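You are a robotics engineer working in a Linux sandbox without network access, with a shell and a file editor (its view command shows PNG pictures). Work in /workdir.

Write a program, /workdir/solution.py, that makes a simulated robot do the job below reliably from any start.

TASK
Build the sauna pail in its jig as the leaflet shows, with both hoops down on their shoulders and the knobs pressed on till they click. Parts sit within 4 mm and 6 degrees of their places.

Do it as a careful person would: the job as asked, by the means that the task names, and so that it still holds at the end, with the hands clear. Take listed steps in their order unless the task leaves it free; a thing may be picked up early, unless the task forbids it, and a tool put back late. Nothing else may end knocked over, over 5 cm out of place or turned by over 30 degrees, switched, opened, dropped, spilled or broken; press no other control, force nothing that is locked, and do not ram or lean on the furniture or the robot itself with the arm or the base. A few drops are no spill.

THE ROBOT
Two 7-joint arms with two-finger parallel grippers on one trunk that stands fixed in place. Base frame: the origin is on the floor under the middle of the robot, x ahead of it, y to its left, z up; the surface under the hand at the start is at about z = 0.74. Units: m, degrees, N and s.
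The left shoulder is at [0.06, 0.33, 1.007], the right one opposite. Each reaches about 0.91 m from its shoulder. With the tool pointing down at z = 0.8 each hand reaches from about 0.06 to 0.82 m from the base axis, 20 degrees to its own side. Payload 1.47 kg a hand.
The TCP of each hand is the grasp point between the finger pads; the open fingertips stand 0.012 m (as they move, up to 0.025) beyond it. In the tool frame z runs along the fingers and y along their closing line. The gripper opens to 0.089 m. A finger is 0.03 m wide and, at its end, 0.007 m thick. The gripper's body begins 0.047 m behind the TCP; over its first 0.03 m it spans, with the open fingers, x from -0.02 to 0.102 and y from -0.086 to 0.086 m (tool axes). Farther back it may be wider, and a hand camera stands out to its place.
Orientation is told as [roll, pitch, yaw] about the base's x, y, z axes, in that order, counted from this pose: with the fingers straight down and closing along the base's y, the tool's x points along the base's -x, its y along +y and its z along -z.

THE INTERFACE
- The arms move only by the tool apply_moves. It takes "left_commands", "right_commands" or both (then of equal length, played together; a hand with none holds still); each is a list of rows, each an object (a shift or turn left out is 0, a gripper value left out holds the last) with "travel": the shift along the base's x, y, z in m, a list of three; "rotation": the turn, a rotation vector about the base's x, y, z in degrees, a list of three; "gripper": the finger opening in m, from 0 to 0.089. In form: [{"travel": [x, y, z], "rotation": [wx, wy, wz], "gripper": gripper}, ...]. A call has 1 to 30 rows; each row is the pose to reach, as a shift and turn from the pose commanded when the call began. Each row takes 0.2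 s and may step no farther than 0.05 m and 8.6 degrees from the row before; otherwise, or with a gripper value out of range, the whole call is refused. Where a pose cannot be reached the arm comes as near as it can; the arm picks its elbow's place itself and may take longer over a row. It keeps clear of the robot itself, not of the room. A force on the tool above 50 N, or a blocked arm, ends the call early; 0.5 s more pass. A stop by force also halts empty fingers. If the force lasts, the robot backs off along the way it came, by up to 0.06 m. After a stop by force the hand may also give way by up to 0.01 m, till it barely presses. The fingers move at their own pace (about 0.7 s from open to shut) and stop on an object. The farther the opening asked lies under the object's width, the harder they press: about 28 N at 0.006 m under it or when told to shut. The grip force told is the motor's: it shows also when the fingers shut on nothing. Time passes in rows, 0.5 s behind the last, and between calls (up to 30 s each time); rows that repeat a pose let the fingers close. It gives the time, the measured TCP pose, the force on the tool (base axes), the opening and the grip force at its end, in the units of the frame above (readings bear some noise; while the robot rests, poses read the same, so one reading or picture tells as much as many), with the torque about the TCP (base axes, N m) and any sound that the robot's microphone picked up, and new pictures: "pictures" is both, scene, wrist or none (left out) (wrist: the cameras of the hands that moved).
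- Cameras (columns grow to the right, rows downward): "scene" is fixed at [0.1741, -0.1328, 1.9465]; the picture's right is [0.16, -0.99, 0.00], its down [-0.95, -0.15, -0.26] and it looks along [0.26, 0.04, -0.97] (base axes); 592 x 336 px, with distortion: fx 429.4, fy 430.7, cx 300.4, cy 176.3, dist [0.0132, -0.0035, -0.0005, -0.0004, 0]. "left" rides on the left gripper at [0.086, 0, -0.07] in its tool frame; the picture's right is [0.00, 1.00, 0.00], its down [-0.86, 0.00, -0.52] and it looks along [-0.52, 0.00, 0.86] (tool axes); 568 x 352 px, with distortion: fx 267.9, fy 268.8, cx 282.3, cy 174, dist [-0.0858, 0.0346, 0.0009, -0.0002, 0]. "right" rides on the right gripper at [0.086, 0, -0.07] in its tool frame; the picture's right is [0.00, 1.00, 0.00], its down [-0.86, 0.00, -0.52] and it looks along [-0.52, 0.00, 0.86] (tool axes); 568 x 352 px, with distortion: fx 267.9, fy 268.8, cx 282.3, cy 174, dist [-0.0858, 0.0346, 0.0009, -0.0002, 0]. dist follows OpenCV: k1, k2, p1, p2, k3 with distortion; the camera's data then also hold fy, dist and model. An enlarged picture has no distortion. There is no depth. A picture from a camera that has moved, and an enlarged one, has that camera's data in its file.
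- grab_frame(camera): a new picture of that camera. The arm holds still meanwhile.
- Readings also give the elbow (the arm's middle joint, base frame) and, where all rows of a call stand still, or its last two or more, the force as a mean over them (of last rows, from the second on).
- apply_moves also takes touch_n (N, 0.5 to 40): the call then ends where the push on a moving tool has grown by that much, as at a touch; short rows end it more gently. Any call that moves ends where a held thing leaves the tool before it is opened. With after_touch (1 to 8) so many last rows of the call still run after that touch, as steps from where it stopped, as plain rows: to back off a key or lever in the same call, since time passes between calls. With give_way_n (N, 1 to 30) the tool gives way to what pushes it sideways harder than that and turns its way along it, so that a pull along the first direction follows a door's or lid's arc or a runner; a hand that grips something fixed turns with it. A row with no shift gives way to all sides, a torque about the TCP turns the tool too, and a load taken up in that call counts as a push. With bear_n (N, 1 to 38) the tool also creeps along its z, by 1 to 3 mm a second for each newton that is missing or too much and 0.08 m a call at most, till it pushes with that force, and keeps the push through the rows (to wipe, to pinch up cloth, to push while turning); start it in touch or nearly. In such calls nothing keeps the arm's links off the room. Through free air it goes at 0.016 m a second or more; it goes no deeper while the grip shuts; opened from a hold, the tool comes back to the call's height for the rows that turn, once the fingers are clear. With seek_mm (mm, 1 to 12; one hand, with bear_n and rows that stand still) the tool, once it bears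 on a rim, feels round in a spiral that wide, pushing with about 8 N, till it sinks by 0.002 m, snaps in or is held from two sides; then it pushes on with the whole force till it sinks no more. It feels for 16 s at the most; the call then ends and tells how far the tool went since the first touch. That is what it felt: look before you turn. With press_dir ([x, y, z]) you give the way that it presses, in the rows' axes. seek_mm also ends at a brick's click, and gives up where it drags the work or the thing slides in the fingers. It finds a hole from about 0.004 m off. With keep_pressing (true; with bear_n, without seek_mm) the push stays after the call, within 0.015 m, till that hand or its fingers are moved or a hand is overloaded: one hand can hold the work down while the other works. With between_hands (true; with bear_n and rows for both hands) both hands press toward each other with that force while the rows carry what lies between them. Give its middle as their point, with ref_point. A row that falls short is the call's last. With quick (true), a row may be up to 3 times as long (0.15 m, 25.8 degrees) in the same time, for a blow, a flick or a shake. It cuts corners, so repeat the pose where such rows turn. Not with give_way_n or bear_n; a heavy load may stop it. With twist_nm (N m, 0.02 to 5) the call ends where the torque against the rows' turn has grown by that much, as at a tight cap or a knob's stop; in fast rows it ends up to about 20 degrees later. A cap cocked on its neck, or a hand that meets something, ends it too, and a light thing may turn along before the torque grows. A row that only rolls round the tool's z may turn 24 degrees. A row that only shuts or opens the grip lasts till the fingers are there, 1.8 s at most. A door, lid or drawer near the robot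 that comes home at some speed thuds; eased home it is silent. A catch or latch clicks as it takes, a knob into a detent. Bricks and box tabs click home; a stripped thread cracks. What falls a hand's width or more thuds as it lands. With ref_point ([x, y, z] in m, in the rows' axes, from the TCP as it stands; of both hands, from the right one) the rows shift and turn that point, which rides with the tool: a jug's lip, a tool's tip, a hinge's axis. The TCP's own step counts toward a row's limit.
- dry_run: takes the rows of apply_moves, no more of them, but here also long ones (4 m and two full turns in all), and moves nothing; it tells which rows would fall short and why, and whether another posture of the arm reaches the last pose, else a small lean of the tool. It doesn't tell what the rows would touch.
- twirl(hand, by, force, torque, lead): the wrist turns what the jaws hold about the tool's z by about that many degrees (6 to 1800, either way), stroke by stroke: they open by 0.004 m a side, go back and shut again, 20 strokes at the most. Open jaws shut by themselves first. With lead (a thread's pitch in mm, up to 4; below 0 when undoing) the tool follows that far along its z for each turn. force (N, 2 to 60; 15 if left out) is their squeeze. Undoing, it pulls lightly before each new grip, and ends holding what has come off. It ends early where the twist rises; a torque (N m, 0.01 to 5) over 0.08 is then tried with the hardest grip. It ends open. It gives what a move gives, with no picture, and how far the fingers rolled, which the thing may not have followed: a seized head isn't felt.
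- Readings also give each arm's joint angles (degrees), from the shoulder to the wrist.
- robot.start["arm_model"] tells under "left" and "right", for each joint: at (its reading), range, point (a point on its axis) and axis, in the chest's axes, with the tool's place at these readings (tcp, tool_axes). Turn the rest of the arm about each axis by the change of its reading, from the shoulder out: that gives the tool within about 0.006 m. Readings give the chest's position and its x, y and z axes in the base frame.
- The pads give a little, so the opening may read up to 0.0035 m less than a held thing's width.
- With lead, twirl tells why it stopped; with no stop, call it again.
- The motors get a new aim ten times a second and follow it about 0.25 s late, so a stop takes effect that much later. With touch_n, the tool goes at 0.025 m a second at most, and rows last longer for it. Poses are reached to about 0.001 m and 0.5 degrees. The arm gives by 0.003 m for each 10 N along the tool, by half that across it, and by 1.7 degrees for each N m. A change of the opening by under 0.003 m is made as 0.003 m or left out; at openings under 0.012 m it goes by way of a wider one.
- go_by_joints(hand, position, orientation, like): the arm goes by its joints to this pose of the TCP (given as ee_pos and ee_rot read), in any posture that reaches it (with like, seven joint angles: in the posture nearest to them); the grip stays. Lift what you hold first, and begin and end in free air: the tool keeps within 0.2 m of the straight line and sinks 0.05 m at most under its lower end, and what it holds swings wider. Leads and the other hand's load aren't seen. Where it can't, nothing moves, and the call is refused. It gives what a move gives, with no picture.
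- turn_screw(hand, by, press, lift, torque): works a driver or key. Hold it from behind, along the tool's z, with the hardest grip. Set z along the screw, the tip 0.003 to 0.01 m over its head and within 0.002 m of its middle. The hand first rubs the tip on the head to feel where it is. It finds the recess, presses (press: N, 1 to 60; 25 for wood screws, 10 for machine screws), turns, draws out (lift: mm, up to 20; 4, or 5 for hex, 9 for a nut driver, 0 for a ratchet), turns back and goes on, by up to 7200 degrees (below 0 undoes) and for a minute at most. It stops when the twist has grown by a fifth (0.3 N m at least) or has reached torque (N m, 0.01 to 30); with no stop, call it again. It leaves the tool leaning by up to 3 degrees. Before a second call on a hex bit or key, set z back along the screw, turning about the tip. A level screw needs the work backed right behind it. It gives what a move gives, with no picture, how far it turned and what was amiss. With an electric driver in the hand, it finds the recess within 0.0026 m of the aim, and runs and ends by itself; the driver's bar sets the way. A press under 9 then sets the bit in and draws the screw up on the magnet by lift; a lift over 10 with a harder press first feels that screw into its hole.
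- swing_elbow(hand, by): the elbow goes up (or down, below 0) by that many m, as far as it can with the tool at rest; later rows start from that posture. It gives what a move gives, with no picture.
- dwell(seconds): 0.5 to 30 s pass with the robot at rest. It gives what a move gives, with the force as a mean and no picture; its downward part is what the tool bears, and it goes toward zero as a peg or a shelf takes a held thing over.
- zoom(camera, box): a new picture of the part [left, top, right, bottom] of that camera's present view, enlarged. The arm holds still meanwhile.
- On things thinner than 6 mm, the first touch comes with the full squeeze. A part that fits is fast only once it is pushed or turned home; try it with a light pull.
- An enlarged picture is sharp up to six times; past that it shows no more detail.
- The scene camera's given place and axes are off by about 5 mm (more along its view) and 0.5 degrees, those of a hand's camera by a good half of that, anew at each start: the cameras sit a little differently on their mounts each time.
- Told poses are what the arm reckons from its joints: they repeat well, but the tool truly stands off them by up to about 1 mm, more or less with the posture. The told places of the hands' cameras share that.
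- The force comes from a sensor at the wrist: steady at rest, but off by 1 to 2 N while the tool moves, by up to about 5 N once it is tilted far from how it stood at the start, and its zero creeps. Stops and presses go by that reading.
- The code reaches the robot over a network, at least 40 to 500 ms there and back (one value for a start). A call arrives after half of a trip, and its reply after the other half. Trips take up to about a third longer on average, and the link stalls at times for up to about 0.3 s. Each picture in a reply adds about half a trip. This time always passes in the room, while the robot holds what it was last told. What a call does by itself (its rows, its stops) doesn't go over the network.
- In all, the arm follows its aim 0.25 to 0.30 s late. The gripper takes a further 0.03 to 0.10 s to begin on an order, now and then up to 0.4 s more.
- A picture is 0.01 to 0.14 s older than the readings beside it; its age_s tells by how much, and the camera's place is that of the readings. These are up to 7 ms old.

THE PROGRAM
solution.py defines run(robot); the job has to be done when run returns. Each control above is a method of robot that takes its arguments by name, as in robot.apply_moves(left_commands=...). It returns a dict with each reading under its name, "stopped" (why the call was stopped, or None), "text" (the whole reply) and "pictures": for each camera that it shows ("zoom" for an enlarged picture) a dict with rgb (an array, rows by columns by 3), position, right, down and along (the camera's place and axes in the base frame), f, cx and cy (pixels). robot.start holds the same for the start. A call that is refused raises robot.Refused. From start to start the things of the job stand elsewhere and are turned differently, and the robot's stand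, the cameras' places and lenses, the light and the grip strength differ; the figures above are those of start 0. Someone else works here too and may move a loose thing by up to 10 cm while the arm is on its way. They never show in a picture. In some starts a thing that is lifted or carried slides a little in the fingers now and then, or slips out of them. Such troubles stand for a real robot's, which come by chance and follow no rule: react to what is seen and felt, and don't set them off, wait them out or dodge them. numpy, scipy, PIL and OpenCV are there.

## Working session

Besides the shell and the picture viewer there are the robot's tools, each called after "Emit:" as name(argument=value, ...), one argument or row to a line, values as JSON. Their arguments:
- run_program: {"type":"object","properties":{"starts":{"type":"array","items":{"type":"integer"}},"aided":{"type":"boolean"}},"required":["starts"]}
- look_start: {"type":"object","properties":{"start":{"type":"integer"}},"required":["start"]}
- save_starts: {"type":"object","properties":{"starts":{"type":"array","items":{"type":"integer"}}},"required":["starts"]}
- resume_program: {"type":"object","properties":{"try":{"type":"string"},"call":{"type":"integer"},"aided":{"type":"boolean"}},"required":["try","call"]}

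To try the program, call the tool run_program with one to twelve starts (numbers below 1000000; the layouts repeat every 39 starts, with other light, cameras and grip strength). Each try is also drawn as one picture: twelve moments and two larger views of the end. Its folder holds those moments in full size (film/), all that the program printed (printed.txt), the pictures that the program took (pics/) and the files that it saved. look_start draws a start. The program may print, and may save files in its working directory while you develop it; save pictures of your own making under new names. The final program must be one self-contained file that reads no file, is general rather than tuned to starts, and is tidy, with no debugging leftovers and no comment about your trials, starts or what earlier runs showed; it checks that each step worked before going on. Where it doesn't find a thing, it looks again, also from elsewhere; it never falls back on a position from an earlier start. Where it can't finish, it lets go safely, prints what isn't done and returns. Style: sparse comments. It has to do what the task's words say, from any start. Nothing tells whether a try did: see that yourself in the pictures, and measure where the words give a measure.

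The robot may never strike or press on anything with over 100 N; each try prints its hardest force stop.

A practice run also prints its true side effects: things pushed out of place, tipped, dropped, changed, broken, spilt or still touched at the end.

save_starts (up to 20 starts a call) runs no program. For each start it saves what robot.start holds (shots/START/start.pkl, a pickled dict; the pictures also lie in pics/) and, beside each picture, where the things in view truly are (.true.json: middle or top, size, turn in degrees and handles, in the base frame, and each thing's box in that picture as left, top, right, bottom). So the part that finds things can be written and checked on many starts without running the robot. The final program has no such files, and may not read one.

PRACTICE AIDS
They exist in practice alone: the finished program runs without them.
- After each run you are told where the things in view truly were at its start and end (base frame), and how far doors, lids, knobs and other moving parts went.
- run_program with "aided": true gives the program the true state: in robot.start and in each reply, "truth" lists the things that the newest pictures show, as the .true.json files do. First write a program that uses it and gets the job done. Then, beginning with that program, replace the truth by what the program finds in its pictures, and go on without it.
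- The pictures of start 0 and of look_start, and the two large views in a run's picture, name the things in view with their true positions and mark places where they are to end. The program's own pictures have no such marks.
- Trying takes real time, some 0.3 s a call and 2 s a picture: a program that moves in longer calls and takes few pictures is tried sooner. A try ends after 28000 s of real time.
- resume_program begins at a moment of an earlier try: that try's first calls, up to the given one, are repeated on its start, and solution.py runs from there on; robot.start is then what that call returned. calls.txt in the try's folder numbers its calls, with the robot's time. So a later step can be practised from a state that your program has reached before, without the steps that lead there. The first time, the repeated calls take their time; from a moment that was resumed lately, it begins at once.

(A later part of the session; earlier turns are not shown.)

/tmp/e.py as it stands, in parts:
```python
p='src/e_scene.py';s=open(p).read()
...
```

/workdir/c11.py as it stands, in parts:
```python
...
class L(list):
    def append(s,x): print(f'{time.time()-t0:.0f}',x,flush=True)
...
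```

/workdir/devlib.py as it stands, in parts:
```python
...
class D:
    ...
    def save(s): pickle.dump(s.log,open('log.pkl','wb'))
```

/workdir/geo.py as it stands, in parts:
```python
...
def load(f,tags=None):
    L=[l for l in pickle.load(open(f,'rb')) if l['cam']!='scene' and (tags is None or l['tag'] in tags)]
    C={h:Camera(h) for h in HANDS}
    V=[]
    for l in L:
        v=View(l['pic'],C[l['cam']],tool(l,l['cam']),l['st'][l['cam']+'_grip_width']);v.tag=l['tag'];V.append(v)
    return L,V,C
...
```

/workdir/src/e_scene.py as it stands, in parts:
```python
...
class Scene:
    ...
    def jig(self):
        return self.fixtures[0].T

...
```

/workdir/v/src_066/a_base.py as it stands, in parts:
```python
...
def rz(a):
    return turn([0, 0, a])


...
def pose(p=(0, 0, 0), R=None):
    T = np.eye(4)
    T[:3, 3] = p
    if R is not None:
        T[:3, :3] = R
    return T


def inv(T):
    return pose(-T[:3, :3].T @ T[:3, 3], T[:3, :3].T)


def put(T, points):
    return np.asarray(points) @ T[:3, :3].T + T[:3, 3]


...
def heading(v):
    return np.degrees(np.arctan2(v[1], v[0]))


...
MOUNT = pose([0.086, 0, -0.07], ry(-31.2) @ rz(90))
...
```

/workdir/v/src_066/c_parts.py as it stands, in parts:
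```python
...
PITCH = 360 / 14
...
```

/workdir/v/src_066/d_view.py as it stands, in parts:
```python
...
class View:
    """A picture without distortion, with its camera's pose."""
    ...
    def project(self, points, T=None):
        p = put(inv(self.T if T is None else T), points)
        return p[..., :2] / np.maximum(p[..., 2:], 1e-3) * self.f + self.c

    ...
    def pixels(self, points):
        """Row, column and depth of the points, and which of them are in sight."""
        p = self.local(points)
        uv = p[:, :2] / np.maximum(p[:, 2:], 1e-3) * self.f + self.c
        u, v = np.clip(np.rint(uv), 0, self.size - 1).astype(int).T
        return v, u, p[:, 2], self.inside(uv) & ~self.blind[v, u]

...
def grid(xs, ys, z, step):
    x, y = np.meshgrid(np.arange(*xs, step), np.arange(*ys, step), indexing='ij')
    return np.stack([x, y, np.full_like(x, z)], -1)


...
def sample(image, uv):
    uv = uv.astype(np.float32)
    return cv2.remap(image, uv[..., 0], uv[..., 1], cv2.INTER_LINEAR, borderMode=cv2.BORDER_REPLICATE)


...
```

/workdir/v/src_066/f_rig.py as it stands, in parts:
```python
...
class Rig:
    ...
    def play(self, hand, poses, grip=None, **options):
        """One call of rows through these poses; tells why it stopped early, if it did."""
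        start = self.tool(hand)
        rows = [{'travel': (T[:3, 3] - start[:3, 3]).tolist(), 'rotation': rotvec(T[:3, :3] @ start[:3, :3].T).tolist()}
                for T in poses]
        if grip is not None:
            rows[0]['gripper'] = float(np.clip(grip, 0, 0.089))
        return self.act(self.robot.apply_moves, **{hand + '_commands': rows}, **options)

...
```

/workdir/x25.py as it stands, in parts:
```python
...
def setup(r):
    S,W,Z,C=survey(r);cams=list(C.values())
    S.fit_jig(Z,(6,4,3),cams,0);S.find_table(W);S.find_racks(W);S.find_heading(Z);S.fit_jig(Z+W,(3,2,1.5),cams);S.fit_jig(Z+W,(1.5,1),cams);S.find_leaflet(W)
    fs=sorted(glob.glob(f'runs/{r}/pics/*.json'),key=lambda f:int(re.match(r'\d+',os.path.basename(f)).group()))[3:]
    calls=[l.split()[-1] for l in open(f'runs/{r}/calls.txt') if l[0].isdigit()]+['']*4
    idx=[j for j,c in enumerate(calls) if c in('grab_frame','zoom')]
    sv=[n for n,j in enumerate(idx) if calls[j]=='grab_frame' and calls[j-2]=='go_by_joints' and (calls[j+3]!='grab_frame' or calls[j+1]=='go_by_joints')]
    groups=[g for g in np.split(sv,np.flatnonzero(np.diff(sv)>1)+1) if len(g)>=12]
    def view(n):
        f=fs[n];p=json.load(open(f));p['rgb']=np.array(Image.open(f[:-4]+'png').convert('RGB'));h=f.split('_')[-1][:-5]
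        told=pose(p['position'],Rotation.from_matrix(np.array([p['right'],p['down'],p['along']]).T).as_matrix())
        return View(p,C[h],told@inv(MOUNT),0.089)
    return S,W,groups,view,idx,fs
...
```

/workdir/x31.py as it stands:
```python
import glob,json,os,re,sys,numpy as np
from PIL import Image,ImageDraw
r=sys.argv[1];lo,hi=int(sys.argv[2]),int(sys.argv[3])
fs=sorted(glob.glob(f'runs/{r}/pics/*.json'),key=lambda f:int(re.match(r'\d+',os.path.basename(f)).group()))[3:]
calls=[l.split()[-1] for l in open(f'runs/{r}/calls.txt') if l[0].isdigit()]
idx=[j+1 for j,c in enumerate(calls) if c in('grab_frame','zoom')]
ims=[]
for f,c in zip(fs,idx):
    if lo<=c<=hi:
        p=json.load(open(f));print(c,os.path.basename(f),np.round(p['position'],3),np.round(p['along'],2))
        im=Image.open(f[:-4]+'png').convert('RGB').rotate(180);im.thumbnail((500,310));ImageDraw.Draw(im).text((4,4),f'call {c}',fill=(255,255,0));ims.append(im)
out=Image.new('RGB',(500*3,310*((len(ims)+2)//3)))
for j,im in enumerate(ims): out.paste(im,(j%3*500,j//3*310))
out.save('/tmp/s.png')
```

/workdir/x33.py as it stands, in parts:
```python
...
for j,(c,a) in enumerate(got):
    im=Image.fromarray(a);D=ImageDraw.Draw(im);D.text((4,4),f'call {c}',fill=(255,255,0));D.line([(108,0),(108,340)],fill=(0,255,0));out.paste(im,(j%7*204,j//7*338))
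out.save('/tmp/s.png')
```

View /workdir/runs/066_start427/film.png

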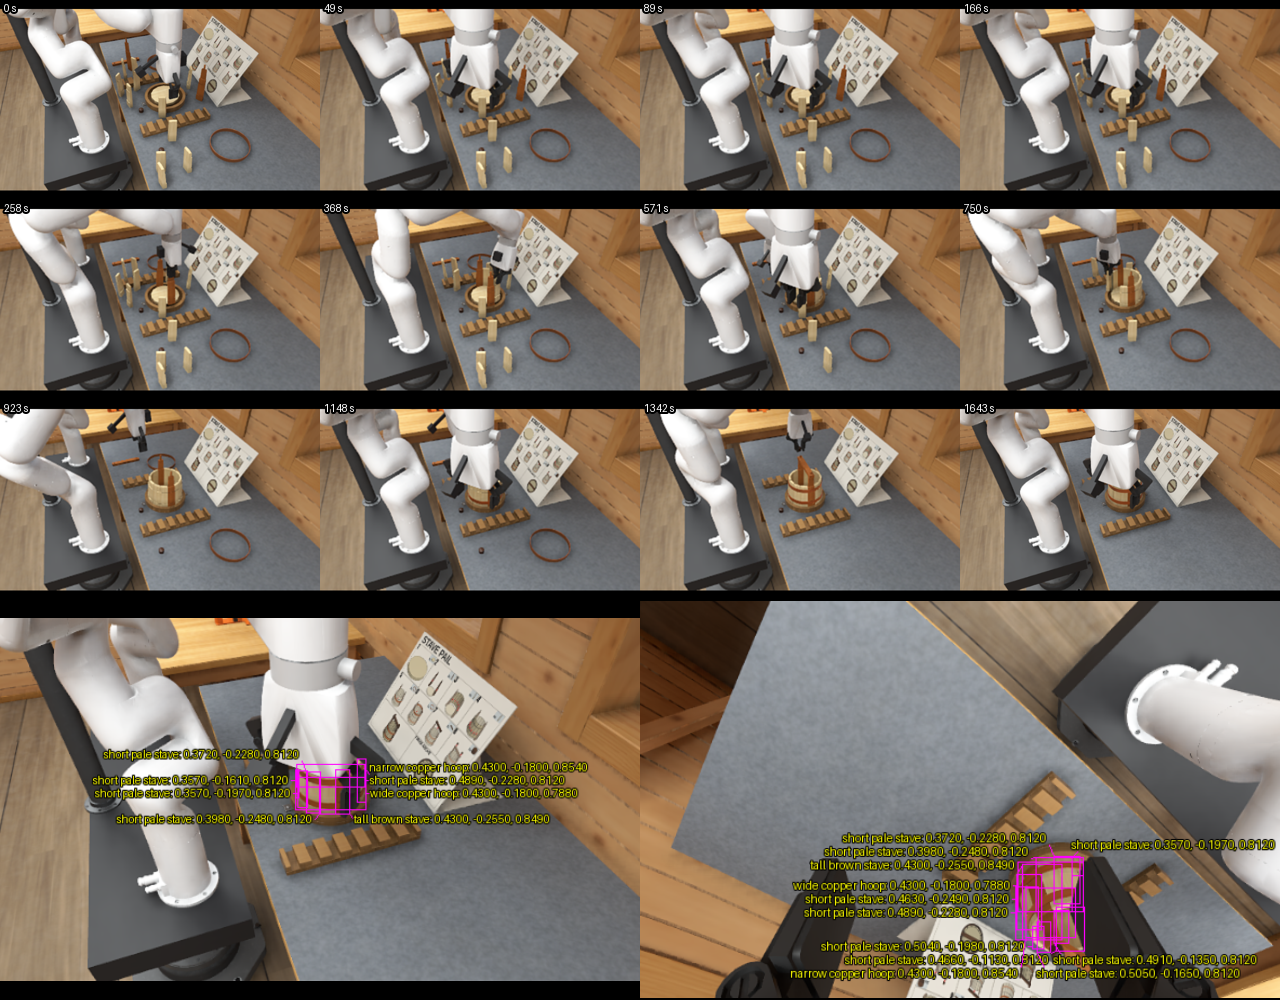

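```bash
cd /workdir && cat x25.py; cat src/d_view.py; awk '$1>=515' runs/066_start427/calls.txt | tr '\n' ';' | sed 's/ [0-9.]* s / /g; s/apply_moves/mv/g; s/go_by_joints/J/g; s/grab_frame/F/g; s/[0-9]* dwell;//g'
```

```text
from x21 import *
import io,contextlib
def setup(r):
    S,W,Z,C=survey(r);cams=list(C.values())
    S.fit_jig(Z,(6,4,3),cams,0);S.find_table(W);S.find_racks(W);S.find_heading(Z);S.fit_jig(Z+W,(3,2,1.5),cams);S.fit_jig(Z+W,(1.5,1),cams);S.find_leaflet(W)
    fs=sorted(glob.glob(f'runs/{r}/pics/*.json'),key=lambda f:int(re.match(r'\d+',os.path.basename(f)).group()))[3:]
    calls=[l.split()[-1] for l in open(f'runs/{r}/calls.txt') if l[0].isdigit()]+['']*4
    idx=[j for j,c in enumerate(calls) if c in('grab_frame','zoom')]
    sv=[n for n,j in enumerate(idx) if calls[j]=='grab_frame' and calls[j-2]=='go_by_joints' and (calls[j+3]!='grab_frame' or calls[j+1]=='go_by_joints')]
    groups=[g for g in np.split(sv,np.flatnonzero(np.diff(sv)>1)+1) if len(g)>=12]
    def view(n):
        f=fs[n];p=json.load(open(f));p['rgb']=np.array(Image.open(f[:-4]+'png').convert('RGB'));h=f.split('_')[-1][:-5]
        told=pose(p['position'],Rotation.from_matrix(np.array([p['right'],p['down'],p['along']]).T).as_matrix())
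        return View(p,C[h],told@inv(MOUNT),0.089)
    return S,W,groups,view,idx,fs
if __name__=='__main__':
    S,W,groups,view,idx,fs=setup('065_start417')
    print([(idx[g[0]],len(g)) for g in groups])
    V=[view(n) for n in groups[-1][-32:]]
    out=Image.new('RGB',(1440,720+352))
    for i,v in enumerate(V):
        u=v.project(np.array([0.462,-0.296,0.749])).astype(int)
        out.paste(Image.fromarray(np.clip(v.rgb*1.5,0,255).astype(np.uint8)).crop((u[0]-45,u[1]-45,u[0]+45,u[1]+45)).resize((180,180),Image.BICUBIC),(i%8*180,i//8*180))
    out.paste(Image.fromarray(V[4].rgb),(0,720));out.paste(Image.fromarray(V[12].rgb),(600,720))
    out.save('/tmp/s.png')


# ---------------------------------------------------------------- pictures

class Camera:
    """What is learnt about a camera: how it truly sits against its told place, and where that is on the tool."""

    def __init__(self, name):
        self.name, self.offset, self.mounts, self.swatches = name, np.eye(4), [], []
        self.f = self.c = self.dist = self.size = None

    @property
    def mount(self):
        mean = np.mean(self.mounts[:40], 0)
        return pose(mean[:3, 3], Rotation.from_matrix(mean[:3, :3]).as_matrix())

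    @property
    def felt(self):
        """The tint of the table's felt, the bluest thing on it."""
        swatches = np.concatenate(self.swatches)
        blue = swatches[:, 1] - swatches[:, 0]
        return np.median(swatches[blue > np.percentile(blue, 62)], 0)

    def raw_pixels(self, tool, points):
        p = put(inv(tool @ self.mount @ self.offset), points)
        xy = np.clip(p[:, :2] / np.maximum(p[:, 2:], 0.02), -1.3, 1.3)
        r2 = (xy * xy).sum(1, keepdims=True)
        return xy * (1 + self.dist[0] * r2 + self.dist[1] * r2 * r2) * self.f + self.c


class View:
    """A picture without distortion, with its camera's pose."""

    def __init__(self, picture, camera, tool, opening):
        self.camera = camera
        self.f = np.array([picture['f'], picture.get('fy', picture['f'])])
        self.c = np.array([picture['cx'], picture['cy']])
        self.rgb = np.ascontiguousarray(picture['rgb'])
        self.size = np.array(self.rgb.shape[1::-1])
        if 'dist' in picture:
            camera.f, camera.c, camera.dist, camera.size = self.f, self.c, np.array(picture['dist'], float), self.size
            K = np.array([[self.f[0], 0, self.c[0]], [0, self.f[1], self.c[1]], [0, 0, 1]])
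            self.rgb = cv2.undistort(self.rgb, K, camera.dist)
        axes = np.array([picture['right'], picture['down'], picture['along']], float).T
        self.told = pose(picture['position'], Rotation.from_matrix(axes).as_matrix())
        camera.mounts.append(inv(tool) @ self.told)
        self.tone = np.sqrt(cv2.GaussianBlur(self.rgb.astype(np.float32), (0, 0), 0.7) + 12)
        self.blind = np.zeros(self.rgb.shape[:2], np.uint8)
        for piece in gripper(opening).pieces[:6]:
            uv = self.project(put(self.tool, piece.reshape(-1, 3)), self.told)
            cv2.fillConvexPoly(self.blind, cv2.convexHull(np.clip(uv, -9999, 9999).astype(np.int32)), 1)
        self.blind = cv2.dilate(self.blind, np.ones((3, 3)), iterations=int(self.f[0] / 130)) > 0
        if 'dist' in picture and len(camera.swatches) < 10:
            v, u, _, seen = self.pixels(grid((0.3, 0.75), (-0.55, 0.55), TABLE, 0.01).reshape(-1, 3))
            camera.swatches.append(tints(self.rgb[v[seen], u[seen]]))
        self.patches, self.staged = {}, []
        self.label = self.depth = self.gains = None

    def odds(self):
        return colour_odds(cv2.GaussianBlur(self.rgb.astype(np.float32), (0, 0), 0.6), self.camera.felt)

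    def felt(self):
        return (self.odds[FELT] > 128) & (self.rgb.max(-1) < 245)

    @property
    def T(self):
        return self.told @ self.camera.offset

    @property
    def tool(self):
        return self.told @ inv(self.camera.mount)

    def local(self, points):
        return put(inv(self.T), points)

    def project(self, points, T=None):
        p = put(inv(self.T if T is None else T), points)
        return p[..., :2] / np.maximum(p[..., 2:], 1e-3) * self.f + self.c

    def inside(self, uv, border=2):
        return ((uv >= border) & (uv <= self.size - 1 - border)).all(-1)

    def pixels(self, points):
        """Row, column and depth of the points, and which of them are in sight."""
        p = self.local(points)
        uv = p[:, :2] / np.maximum(p[:, 2:], 1e-3) * self.f + self.c
        u, v = np.clip(np.rint(uv), 0, self.size - 1).astype(int).T
        return v, u, p[:, 2], self.inside(uv) & ~self.blind[v, u]

    def rays(self, low, high):
        """The rays, at depth one, through a window of pixels."""
        x, y = (((np.arange(low[i], high[i]) - self.c[i]) / self.f[i]).astype(np.float32) for i in (0, 1))
        return x[None, :], y[:, None]

    def patch(self, thing):
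        """The window that a thing covers, and its depth there."""
        key = thing.kind, thing.T.tobytes(), self.camera.offset.tobytes()
        if key not in self.patches:
            T = inv(self.T) @ thing.T
            windows = []
            for piece, planes in zip(thing.solid.pieces, thing.solid.planes):
                p = put(T, piece.reshape(-1, 3))
                uv = p[:, :2] / np.maximum(p[:, 2:], 0.01) * self.f + self.c
                low, high = np.maximum(uv.min(0), 0).astype(int), np.minimum(uv.max(0) + 2, self.size).astype(int)
                if (high > low).all():
                    windows.append((low, high, (planes @ inv(T)).astype(np.float32)))
            first = np.min([w[0] for w in windows] or [(0, 0)], 0)
            last = np.max([w[1] for w in windows] or [(0, 0)], 0)
            depth = np.full((last - first)[::-1], np.inf, np.float32)
            for low, high, planes in windows:
                x, y = self.rays(low, high)
                a, b, c, d = planes.T[:, :, None, None]
                rate = a * x + b * y + c
                cut = -d / np.where(rate == 0, np.float32(1e-12), rate)
                enter, leave = np.where(rate < 0, cut, 0).max(0), np.where(rate >= 0, cut, np.inf).min(0)
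                part = depth[window(low - first, high - first)]
                np.minimum(part, np.where(enter < leave, enter, np.inf), out=part)
            if len(self.patches) > 80:
                self.patches.clear()
            self.patches[key] = window(first, last), depth
        return self.patches[key]

    def stage(self, things):
        """Works out which of these things each pixel should show, and at what depth."""
        self.staged = list(things)
        self.label = np.full(self.blind.shape, -1, np.int8)
        self.depth = np.full(self.blind.shape, np.inf, np.float32)
        for index, thing in enumerate(self.staged):
            where, depth = self.patch(thing)
            self.label[where][depth < self.depth[where]] = index
            np.minimum(self.depth[where], depth, out=self.depth[where])
        return self

    def area(self, thing):
        """The pixels that lie well within a staged thing."""
        return (cv2.erode(np.uint8(self.label == self.staged.index(thing)), None) > 0) & ~self.blind

    def gain(self, thing):
        """The evidence for a thing that isn't staged, summed over the area that it would show; and that area."""
        where, depth = self.patch(thing)
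        seen = (depth < self.depth[where]) & ~self.blind[where]
        alike = np.array([other.solid.colour == thing.solid.colour for other in self.staged] + [False])
        gains, behind = self.gains[thing.solid.colour][where][seen], alike[self.label[where][seen]]
        area = (depth[seen] / self.f[0]) ** 2
        return np.where(behind, np.minimum(gains, 0), gains) @ area, area[~behind].sum()

    def shows(self, thing, points, slack=3 * MM):
        """Which of a thing's points no other staged thing hides."""
        v, u, depth, seen = self.pixels(points)
        own = self.staged.index(thing) if thing in self.staged else -2
        return seen & ((self.label[v, u] == own) | (self.depth[v, u] > depth - slack))


def grid(xs, ys, z, step):
    x, y = np.meshgrid(np.arange(*xs, step), np.arange(*ys, step), indexing='ij')
    return np.stack([x, y, np.full_like(x, z)], -1)


def window(low, high):
    return slice(low[1], high[1]), slice(low[0], high[0])


def sample(image, uv):
    uv = uv.astype(np.float32)
    return cv2.remap(image, uv[..., 0], uv[..., 1], cv2.INTER_LINEAR, borderMode=cv2.BORDER_REPLICATE)


def thinned(index, most):
    return index[np.linspace(0, len(index) - 1, min(len(index), most)).astype(int)]


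def visible_edges(thing, view, most=120):
    """Indices of the edge points in sight, and which of them lie on the outline."""
    solid = thing.solid
    eye = put(inv(thing.T), view.T[:3, 3])
    sight = unit(eye - solid.edge)
    a, b = (solid.n1 * sight).sum(1), (solid.n2 * sight).sum(1)
    outline = a * b <= 0
    index = np.flatnonzero(outline | (solid.sharp & (a > 0.15) & (b > 0.15)))
    index = thinned(index[view.shows(thing, put(thing.T, solid.edge[index]))], 2 * most)
    lifted = solid.edge[index] + 0.4 * MM * unit(solid.n1[index] + solid.n2[index])
    index = thinned(index[~solid.hides(eye, lifted)], most)
    return index, outline[index]


def match_edges(thing, view, index, outline, reach):
    """For each edge point the likeliest edge in the picture within reach (m): its pixel, normal and merit."""
    solid, R = thing.solid, thing.T[:3, :3]
    points = put(thing.T, solid.edge[index])
    uv = view.project(points)
    along = unit(view.project(points + MM * solid.tangent[index] @ R.T) - uv)
    normal = along[:, ::-1] * [1, -1]
    out = view.project(points + MM * (solid.n1[index] + solid.n2[index]) @ R.T) - uv
    normal *= np.where((normal * out).sum(1) < 0, -1, 1)[:, None]
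    span = float(np.clip(reach * view.f[0] / np.median(view.local(points)[:, 2]), 1.6, 30))
    steps = np.arange(-np.ceil(span) - 3, np.ceil(span) + 3.1, 0.5)
    line = uv[:, None] + steps[:, None] * normal[:, None]
    tone = sum(sample(view.tone, line + s * along[:, None]) for s in (-1.2, 0, 1.2)) / 3
    slope = np.linalg.norm(tone[:, 2:] - tone[:, :-2], axis=2)
    before, here, after = slope[:, :-2], slope[:, 1:-1], slope[:, 2:]
    steps, line = steps[2:-2], line[:, 2:-2]
    merit = here ** 2 / (here ** 2 + 0.45 ** 2) * ((here >= before) & (here > after)) * view.inside(line)
    within, beyond = (sample(view.odds[solid.sheen], line + s * normal[:, None]) / 255 for s in (-1.8, 2.5))
    merit *= (0.15 + 0.85 * within) * np.where(outline[:, None], 1 - 0.45 * beyond, 0.3 + 0.4 * beyond)
    best = (merit * np.exp(-0.5 * (steps / (0.7 * span)) ** 2) * (np.abs(steps) <= span + 0.5)).argmax(1)
    pick = np.arange(len(index)), best
    bend = np.minimum(before[pick] - 2 * here[pick] + after[pick], -1e-6)
    offset = steps[best] + np.clip(0.25 * (before[pick] - after[pick]) / bend, -0.25, 0.25)
    return uv + offset[:, None] * normal, normal, merit[pick] * (best > 0)


def nudge(x):
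    return pose(x[:3], turn(np.degrees(x[3:])))


def refine(things, views, leeway, reaches=(4, 2, 1), frame=None, cameras=(), most=120):
    """Moves the things as one until their edges meet the pictures', and tells how well they do.

    The leeway is how far they may well be off along (mm) and about (degrees) the frame's axes.
    The cameras named have their offsets fitted too.
    """
    frame = pose(things[0].middle) if frame is None else frame
    starts, offsets = [inv(frame) @ thing.T for thing in things], [camera.offset for camera in cameras]
    leeway = np.r_[leeway, np.tile([4, 4, 4, 0.5, 0.5, 0.5], len(cameras))]
    stiffness = (np.maximum(leeway, 1e-3) * np.tile([MM] * 3 + [np.pi / 180] * 3, 1 + len(cameras))) ** -2.0
    x, quality = np.zeros(len(leeway)), 0.0
    for reach in reaches:
        matches = []
        for view, thing in itertools.product(views, things):
            index, outline = visible_edges(thing, view, most)
            if len(index) >= 6:
                matches.append((view, thing, index, *match_edges(thing, view, index, outline, reach * MM)))
        for _ in range(3 * bool(matches)):
            H, g, merits = np.diag(stiffness), -stiffness * x, []
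            for view, thing, index, uv, normal, merit in matches:
                points = put(thing.T, thing.solid.edge[index])
                p = view.local(points)
                scale = view.f[0] / p[:, 2]
                miss = ((p[:, :2] / p[:, 2:] * view.f + view.c - uv) * normal).sum(1) / scale
                slope = np.c_[normal, -(normal * p[:, :2]).sum(1) / p[:, 2]]
                lever = (points - frame[:3, 3]) @ frame[:3, :3] - x[:3]
                push = slope @ view.T[:3, :3].T @ frame[:3, :3]
                J = np.zeros((len(p), len(x)))
                J[:, :6] = np.c_[push, np.cross(lever, push)]
                if view.camera in cameras:
                    k = 6 + 6 * cameras.index(view.camera)
                    J[:, k:k + 6] = -np.c_[slope, np.cross(p, slope)]
                noise = np.hypot(0.4 / scale, 0.25 * MM)
                weight = merit / (1 + (miss / np.maximum(noise, 0.35 * reach * MM)) ** 2) / noise ** 2 * 0.3
                H, g = H + (J.T * weight) @ J, g - J.T @ (weight * miss)
                merits.append(merit * np.exp(-0.5 * (miss / (1.5 * noise)) ** 2))
            x, quality = x + np.linalg.solve(H, g), np.concatenate(merits).mean()
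            for thing, start in zip(things, starts):
                thing.T = frame @ nudge(x[:6]) @ start
            for k, (camera, offset) in enumerate(zip(cameras, offsets)):
                camera.offset = offset @ nudge(x[6 + 6 * k:12 + 6 * k])
    return quality
515 mv;516 mv;517 mv;518 mv;519 mv;520 mv;522 F;523 mv;524 mv;525 J;527 zoom;528 J;530 zoom;531 J;533 zoom;534 J;535 J;537 F;538 mv;540 F;541 mv;542 mv;543 mv;544 mv;545 mv;546 mv;547 mv;548 mv;549 mv;550 mv;551 J;553 F;554 J;556 F;557 J;559 F;560 J;562 F;563 J;565 F;566 J;568 F;569 J;571 F;572 J;574 F;575 J;576 J;578 F;579 J;581 F;582 J;584 F;585 J;587 F;588 J;590 F;591 J;593 F;594 J;596 F;597 J;599 F;600 mv;601 J;603 zoom;604 J;606 zoom;607 J;609 zoom;610 J;611 J;613 F;614 mv;616 F;617 mv;618 mv;619 mv;620 mv;621 mv;622 mv;623 mv;624 J;625 mv;627 F;628 mv;629 mv;630 mv;632 F;633 mv;634 mv;635 mv;636 mv;637 mv;638 mv;639 J;641 zoom;642 J;644 zoom;645 J;647 zoom;648 mv;649 J;651 zoom;652 J;654 zoom;655 J;657 zoom;658 J;660 F;661 mv;663 F;664 mv;665 mv;666 mv;667 mv;668 mv;669 mv;670 mv;671 mv;672 mv;673 mv;674 J;676 zoom;677 J;679 zoom;680 J;682 zoom;683 J;684 J;686 F;687 mv;689 F;690 mv;691 mv;692 mv;693 mv;694 mv;695 mv;696 mv;697 J;698 mv;700 F;701 mv;702 mv;704 F;705 mv;706 mv;707 mv;708 mv;709 mv;710 J;712 zoom;713 J;715 zoom;716 J;718 zoom;719 J;721 F;722 mv;724 F;725 mv;726 mv;727 mv;728 mv;729 mv;730 mv;731 mv;732 mv;733 J;734 mv;735 mv;737 F;738 mv;740 F;741 mv;743 F;744 mv;745 mv;746 mv;747 mv;748 mv;749 mv;750 mv;751 mv;752 mv;754 F;755 mv;756 J;758 F;759 mv;761 F;762 mv;763 mv;764 mv;765 mv;766 mv;767 mv;768 mv;769 mv;770 J;771 mv;772 mv;774 zoom;775 mv;776 J;777 mv;778 mv;779 mv;780 mv;781 mv;782 mv;783 J;785 F;786 J;788 F;789 J;791 F;792 J;794 F;795 J;797 F;798 J;800 F;801 J;803 F;804 J;806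 F;807 J;808 J;810 F;811 J;813 F;814 J;816 F;817 J;819 F;820 J;822 F;823 J;825 F;826 J;828 F;829 J;831 F;832 J;833 J;835 F;836 mv;838 F;839 mv;840 mv;841 mv;842 mv;843 mv;844 mv;845 mv;846 mv;847 J;848 mv;849 mv;851 zoom;852 mv;853 mv;854 mv;855 mv;856 mv;857 mv;858 mv;859 mv;860 mv;861 mv;862 mv;863 mv;864 mv;865 mv;866 mv;867 mv;868 mv;869 mv;870 mv;871 mv;872 mv;874 zoom;875 mv;876 mv;877 mv;878 mv;879 mv;881 F;882 mv;883 J;885 F;886 mv;888 F;889 mv;890 mv;891 mv;892 mv;893 mv;894 mv;895 mv;896 mv;897 mv;898 mv;899 mv;900 mv;901 J;903 F;904 mv;906 F;907 mv;908 mv;909 mv;910 mv;911 mv;912 mv;913 mv;914 mv;915 J;916 mv;917 mv;919 zoom;920 mv;921 mv;922 mv;923 mv;924 mv;926 F;927 mv;928 J;930 F;931 mv;933 F;934 mv;935 mv;936 mv;937 mv;938 mv;939 mv;940 mv;941 mv;942 mv;943 J;945 zoom;946 J;948 zoom;949 J;951 zoom;952 J;953 J;
```

```bash
cd /workdir && cat > x34.py <<'E'
from x25 import *
def examines(r):
    S,W,groups,view,idx,fs=setup(r)
    calls=[l.split()[-1] for l in open(f'runs/{r}/calls.txt') if l[0].isdigit()]
    C={v.camera.name:v.camera for v in W}
    ex=[n for n,j in enumerate(idx[:-2]) if n>30 and calls[j-2:j+7]==['go_by_joints','dwell','zoom']*3]
    def zoom(n):
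        m=n
        while 'zoom' in fs[m]: m-=1
        f=fs[n];p=json.load(open(f));p['rgb']=np.array(Image.open(f[:-4]+'png').convert('RGB'));h=fs[m].split('_')[-1][:-5]
        told=pose(p['position'],Rotation.from_matrix(np.array([p['right'],p['down'],p['along']]).T).as_matrix())
        return View(p,C[h],told@inv(MOUNT),0.089)
    return S,[(idx[n]+1,[zoom(n+i) for i in range(3)]) for n in ex]
if __name__=='__main__':
    from PIL import ImageDraw
    S,E=examines(sys.argv[1]);print('jig',S.jig[:3,3].round(4),round(heading(S.jig[:,0]),2))
    out=Image.new('RGB',(380*4,380*((len(E)+3)//4)))
    pts=put(S.jig,grid((-0.095,0.095),(-0.095,0.095),0.1346,0.0005))
    for j,(c,V) in enumerate(E):
        a,b,_,s=V[0].pixels(pts.reshape(-1,3));im=Image.fromarray(V[0].rgb[a,b].reshape(pts.shape)[::-1,::-1]);D=ImageDraw.Draw(im);D.text((4,4),f'call {c}',fill=(255,255,0))
        for k in range(14):
            d=rz(90+(k+.5)*PITCH)[:2,0]
            for r0,r1 in((52,63),(78,88)): D.line([(189.5-2*r0*d[1],189.5-2*r0*d[0]),(189.5-2*r1*d[1],189.5-2*r1*d[0])],fill=(0,0,255))
        out.paste(im,(j%4*380,j//4*380))
    out.save('/tmp/s.png')
E
python x34.py 066_start427
```

```text
jig [ 0.4296 -0.1803  0.74  ] -0.08
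```

View /tmp/s.png

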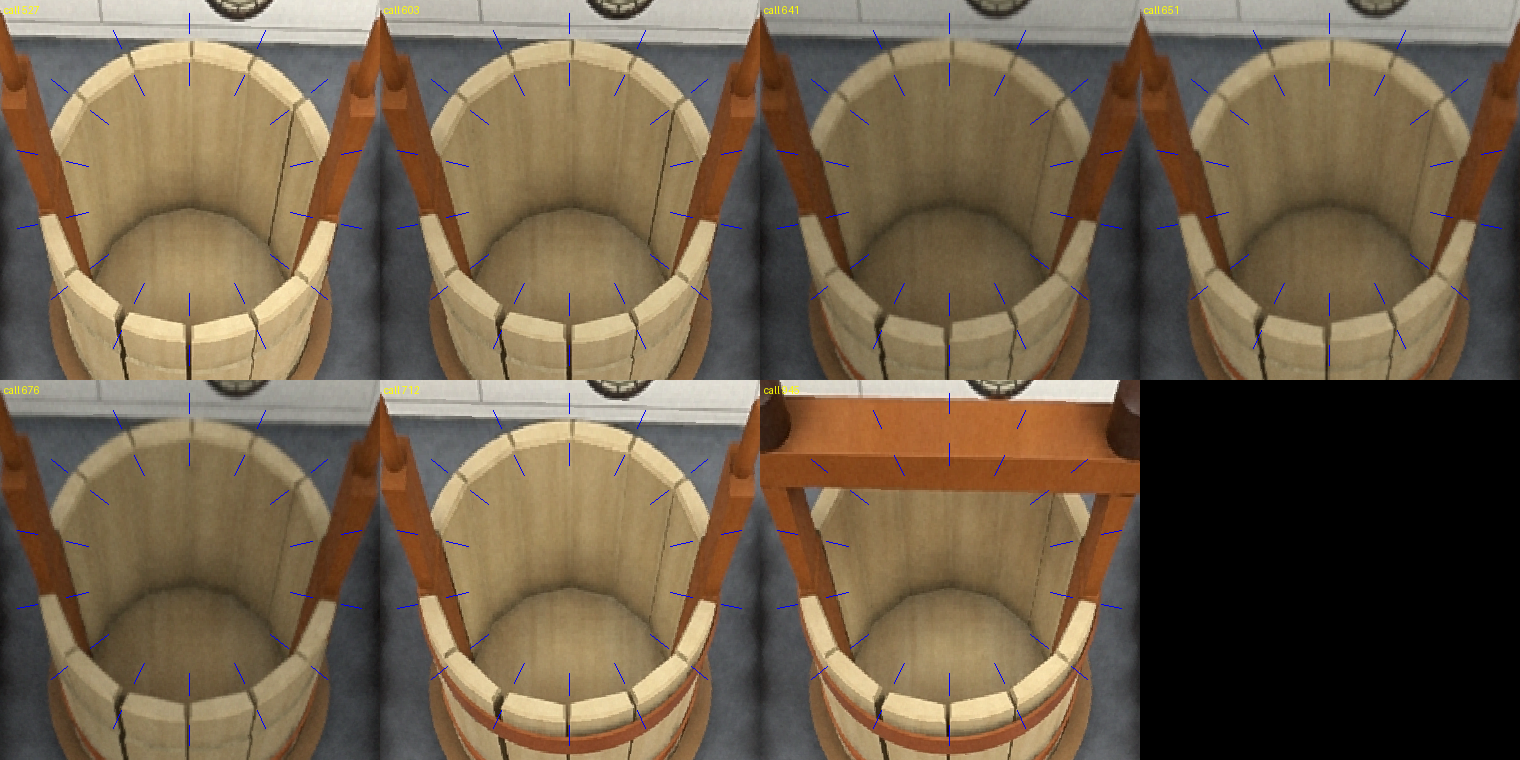

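```bash
cd /workdir && awk '$1>=75 && $1<=527' runs/066_start427/calls.txt | awk '{printf "%s %.1f %s;", ($4=="apply_moves"?"":$1), $2-p, $4; p=$2}' | sed 's/ apply_moves//g; s/go_by_joints/J/g; s/grab_frame/F/g; s/[0-9]* [0-9.]* dwell;//g; s/zoom;/zoom;\n/g'; cat > x35.py <<'E'
from x25 import *
from PIL import ImageDraw
r=sys.argv[1];lo,hi=int(sys.argv[2]),int(sys.argv[3])
S,W,groups,view,idx,fs=setup(r);got=[]
pts=put(S.jig,grid((-0.095,0.095),(-0.095,0.095),0.1346,0.0005))
for n in range(30,len(idx)):
    if lo<=idx[n]<=hi and 'zoom' not in fs[n] and 'zoom' in fs[n-1]: got.append((idx[n]+1,view(n)))
out=Image.new('RGB',(380*4,380*((len(got)+3)//4)))
for j,(c,v) in enumerate(got):
    im=Image.fromarray(sample(v.rgb,v.project(pts))[::-1,::-1]);D=ImageDraw.Draw(im);D.text((4,4),f'call {c}',fill=(255,255,0))
    for k in range(14):
        d=rz(90+(k+.5)*PITCH)[:2,0]
        for r0,r1 in((52,63),(78,88)): D.line([(189.5-2*r0*d[1],189.5-2*r0*d[0]),(189.5-2*r1*d[1],189.5-2*r1*d[0])],fill=(0,0,255))
    out.paste(im,(j%4*380,j//4*380))
out.save('/tmp/s.png')
E
python x35.py 066_start427 75 526
```

```text
76 0.2 zoom;
77 2.7 J;79 0.1 zoom;
80 2.8 J;82 0.1 zoom;
83 2.7 J;85 0.1 zoom;
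86 23.3 J;87 2.8 J;89 0.1 F; 1.2;92 0.2 F; 1.6; 0.9; 2.9; 0.9; 1.3; 1.7; 3.9;100 6.2 J; 1.1; 2.1;104 0.2 F; 2.1; 0.9; 5.7; 1.0; 0.8; 0.9; 4.9; 1.1; 1.7;115 0.1 F; 1.6;117 5.2 J;118 2.1 J;120 0.1 F; 1.8;123 0.2 F; 1.6; 1.0; 2.7; 1.1; 0.8; 1.3; 1.9; 2.7;132 2.0 J; 1.1; 2.1;136 0.1 zoom;
 2.1; 5.7; 0.9; 0.9; 5.0; 1.1; 1.7;145 0.2 F; 1.6;147 4.4 J;149 0.1 F; 1.7;152 0.2 F; 1.6; 0.9; 2.7; 0.9; 1.3; 1.7; 4.7;160 5.9 J; 1.1; 2.1;164 0.1 zoom;
 2.1; 0.9; 5.7; 1.6; 0.8; 0.9; 4.7; 1.1; 1.7;175 0.1 F; 2.1;177 4.7 J;179 0.2 F; 1.6;182 0.1 F; 1.5; 0.9; 2.7; 0.9; 0.9; 1.3; 1.7; 4.7;191 1.5 J; 1.4; 2.3;195 0.1 zoom;
 2.1; 1.0; 5.7; 1.7; 1.0; 0.9; 2.8; 1.4; 1.8; 0.9; 2.4; 1.3; 0.9; 1.4; 1.0; 0.9; 1.4; 0.9; 3.9; 1.0; 1.8;218 0.2 F; 2.0;220 3.8 J;222 0.3 F; 2.4;225 0.1 F; 1.1; 0.9; 2.7; 0.9; 0.9; 1.3; 1.9; 4.5;234 2.3 J; 1.3; 1.9;238 0.1 zoom;
 1.9; 5.5; 1.7; 0.9; 0.9; 4.6; 1.1; 1.7;248 0.1 F; 2.0;250 3.1 J;252 0.1 F; 1.7;255 0.4 F; 1.6; 0.9; 2.7; 0.9; 1.3; 1.9; 4.5;263 4.5 J; 1.1; 2.1;267 0.2 zoom;
 1.9; 5.5; 1.7; 0.9; 0.8; 4.7; 1.0; 1.7;277 0.1 F; 2.1;279 4.2 J;280 3.1 J;282 0.1 F; 1.7;285 0.2 F; 1.6; 0.9; 2.9; 0.9; 0.9; 1.3; 1.9; 4.9;294 2.2 J; 1.4; 1.9;298 0.1 zoom;
 1.7; 0.8; 5.7; 1.6; 0.9; 0.9; 4.7; 1.1; 1.7;309 0.1 F; 2.1;311 6.3 J;313 0.2 F; 1.6;316 0.3 F; 1.0; 0.9; 2.9; 0.9; 0.9; 1.3; 1.7; 4.7;325 5.7 J; 1.4; 2.2;329 0.2 zoom;
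 1.9; 5.7; 1.7; 0.9; 0.9; 5.0; 1.1; 1.9;339 0.1 F; 2.0;341 3.8 J;342 1.6 J;344 0.1 F; 1.6;347 0.1 F; 1.6; 2.9; 0.9; 0.8; 1.4; 1.7; 2.7;355 2.9 J; 2.0; 1.9;359 0.2 zoom;
 1.9; 0.9; 5.5; 1.7; 0.8; 0.9; 4.8; 1.1; 1.9;370 0.2 F; 2.0;372 4.0 J;374 0.2 F; 1.6;377 0.2 F; 1.1; 2.9; 0.9; 0.9; 1.5; 1.7; 2.6;385 2.6 J; 1.3; 2.1;389 0.2 zoom;
 2.1; 0.8; 5.8; 1.6; 0.9; 0.9; 4.9; 1.1; 1.7;400 0.2 F; 2.0;402 2.0 J;404 0.1 F; 1.7;407 0.1 F; 1.6; 0.9; 2.7; 0.9; 0.9; 1.3; 1.9; 2.8;416 1.8 J; 1.2; 2.1;420 0.2 zoom;
 1.9; 0.9; 5.7; 1.7; 0.8; 1.0; 4.9; 1.1; 1.6;431 0.2 F; 2.0;433 2.0 J;435 0.1 F; 1.7;438 0.2 F; 1.1; 2.9; 0.9; 0.9; 1.3; 1.7; 3.5;446 3.7 J; 1.2; 2.0;450 0.1 zoom;
 2.0; 0.8; 5.5; 1.8; 0.8; 4.7; 1.0; 1.7;460 0.1 F; 2.0;462 2.7 J;464 0.1 F; 1.6;467 0.2 F; 1.0; 0.9; 2.7; 0.9; 0.9; 1.3; 2.0; 2.7;476 1.8 J; 1.4; 1.9;480 0.1 zoom;
 2.3; 0.9; 5.7; 1.5; 0.9; 0.9; 4.7; 1.1; 1.9;491 0.2 F; 2.0;493 2.7 J;495 0.1 F; 1.6;498 0.1 F; 1.7; 0.9; 2.9; 0.8; 1.0; 1.3; 1.7; 2.7;507 5.5 J; 1.1; 1.9;511 0.1 zoom;
 2.1; 0.9; 5.5; 1.7; 0.9; 0.9; 4.7; 1.1; 1.7;522 0.2 F; 2.0; 1.5;525 5.7 J;527 0.1 zoom;
```

View /tmp/s.png

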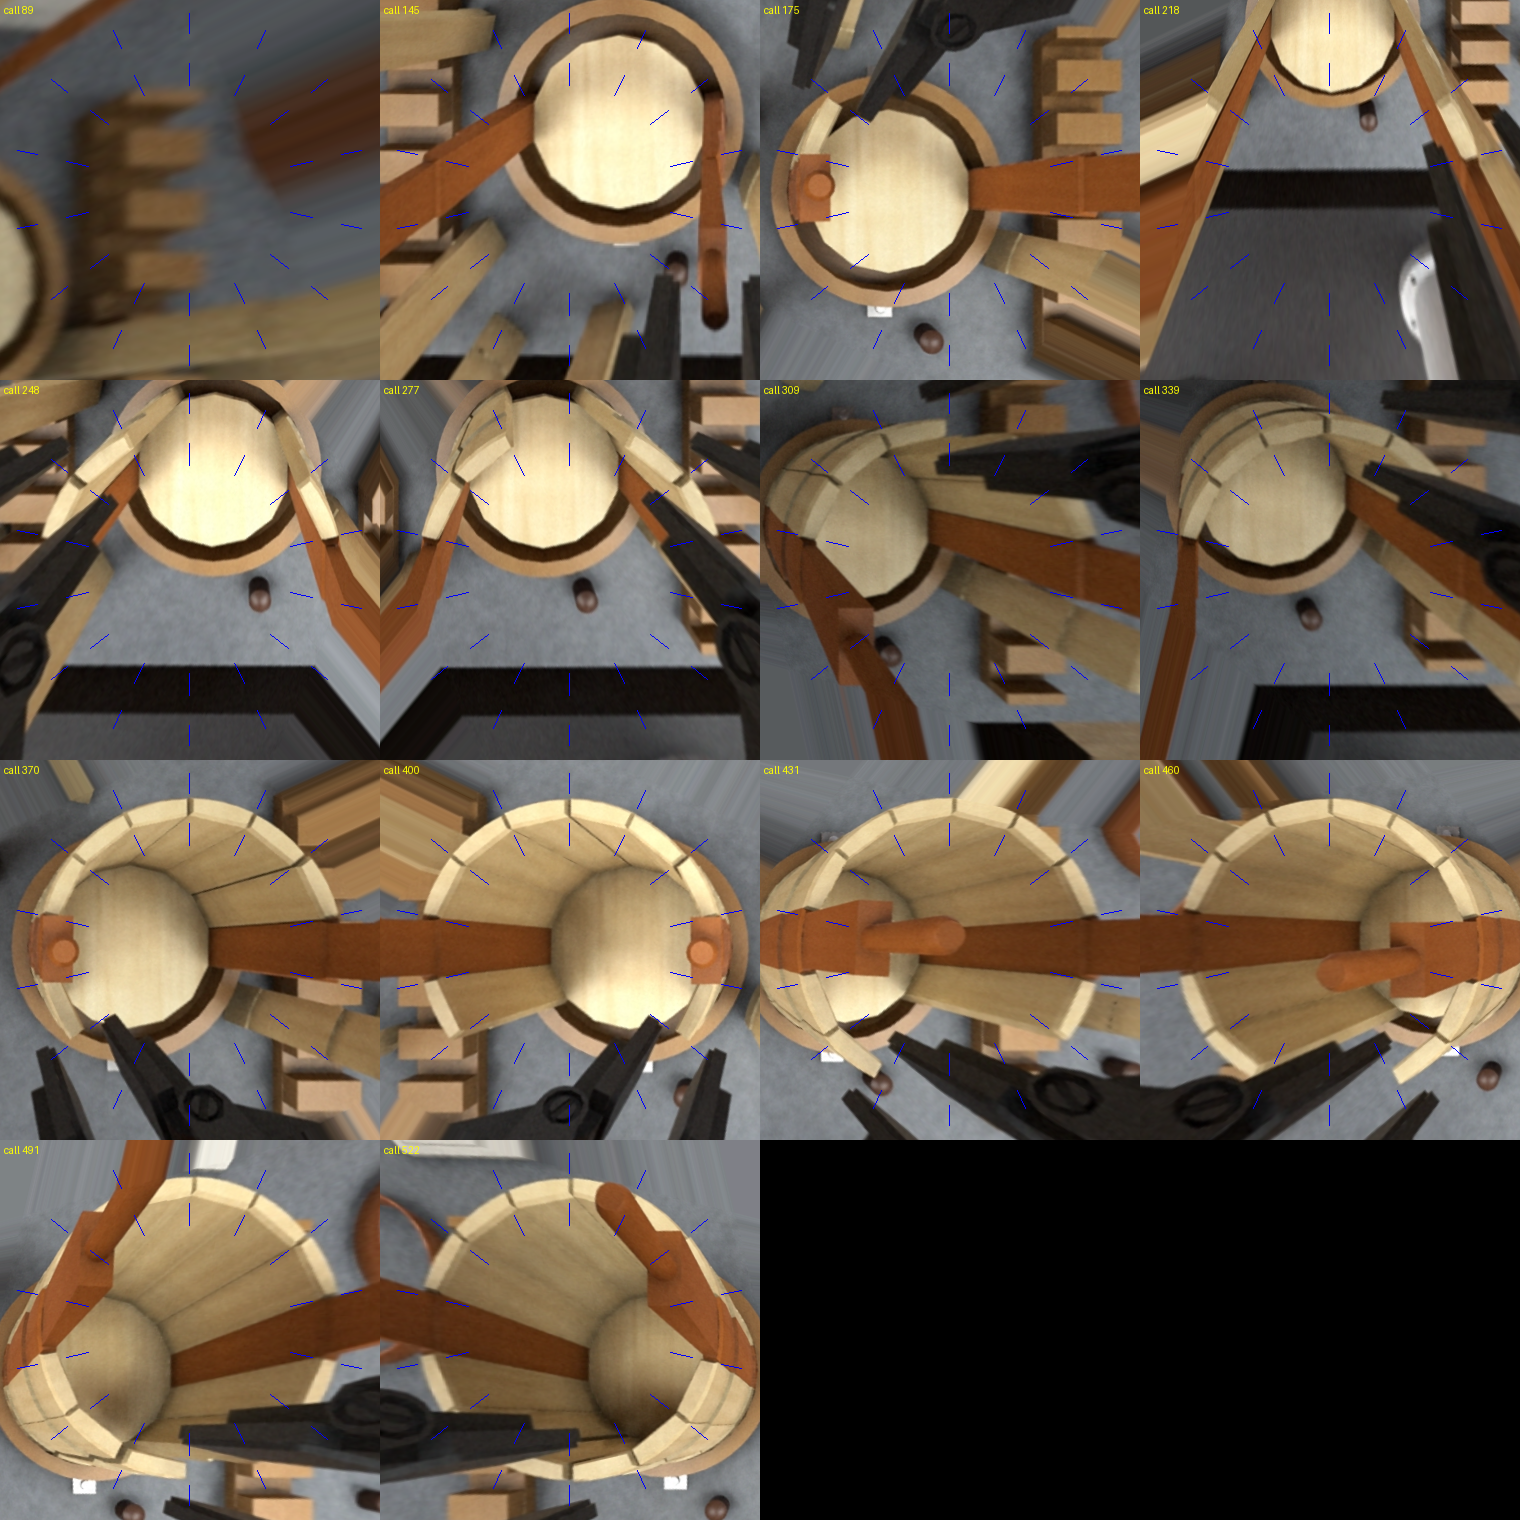

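```bash
cd /workdir && python x31.py 066_start427 449 523
```

```text
450 500_zoom.json [ 0.406 -0.332  1.092] [-0.34  0.39 -0.86]
460 510_right.json [ 0.434 -0.294  0.995] [-0.35  0.4  -0.85]
464 514_right.json [ 0.447 -0.468  1.095] [-0.49  0.16 -0.86]
467 517_right.json [ 0.446 -0.468  0.986] [-0.49  0.16 -0.86]
480 531_zoom.json [ 0.316 -0.067  1.092] [-0.14 -0.5  -0.86]
491 542_right.json [ 0.384 -0.08   0.997] [-0.13 -0.5  -0.86]
495 546_right.json [ 0.415 -0.044  1.095] [ 0.51 -0.08 -0.86]
498 549_right.json [ 0.414 -0.044  0.986] [ 0.51 -0.08 -0.86]
511 563_zoom.json [ 0.338 -0.243  1.092] [-0.14  0.5  -0.86]
522 574_right.json [ 0.384 -0.281  0.996] [-0.14  0.5  -0.85]
```

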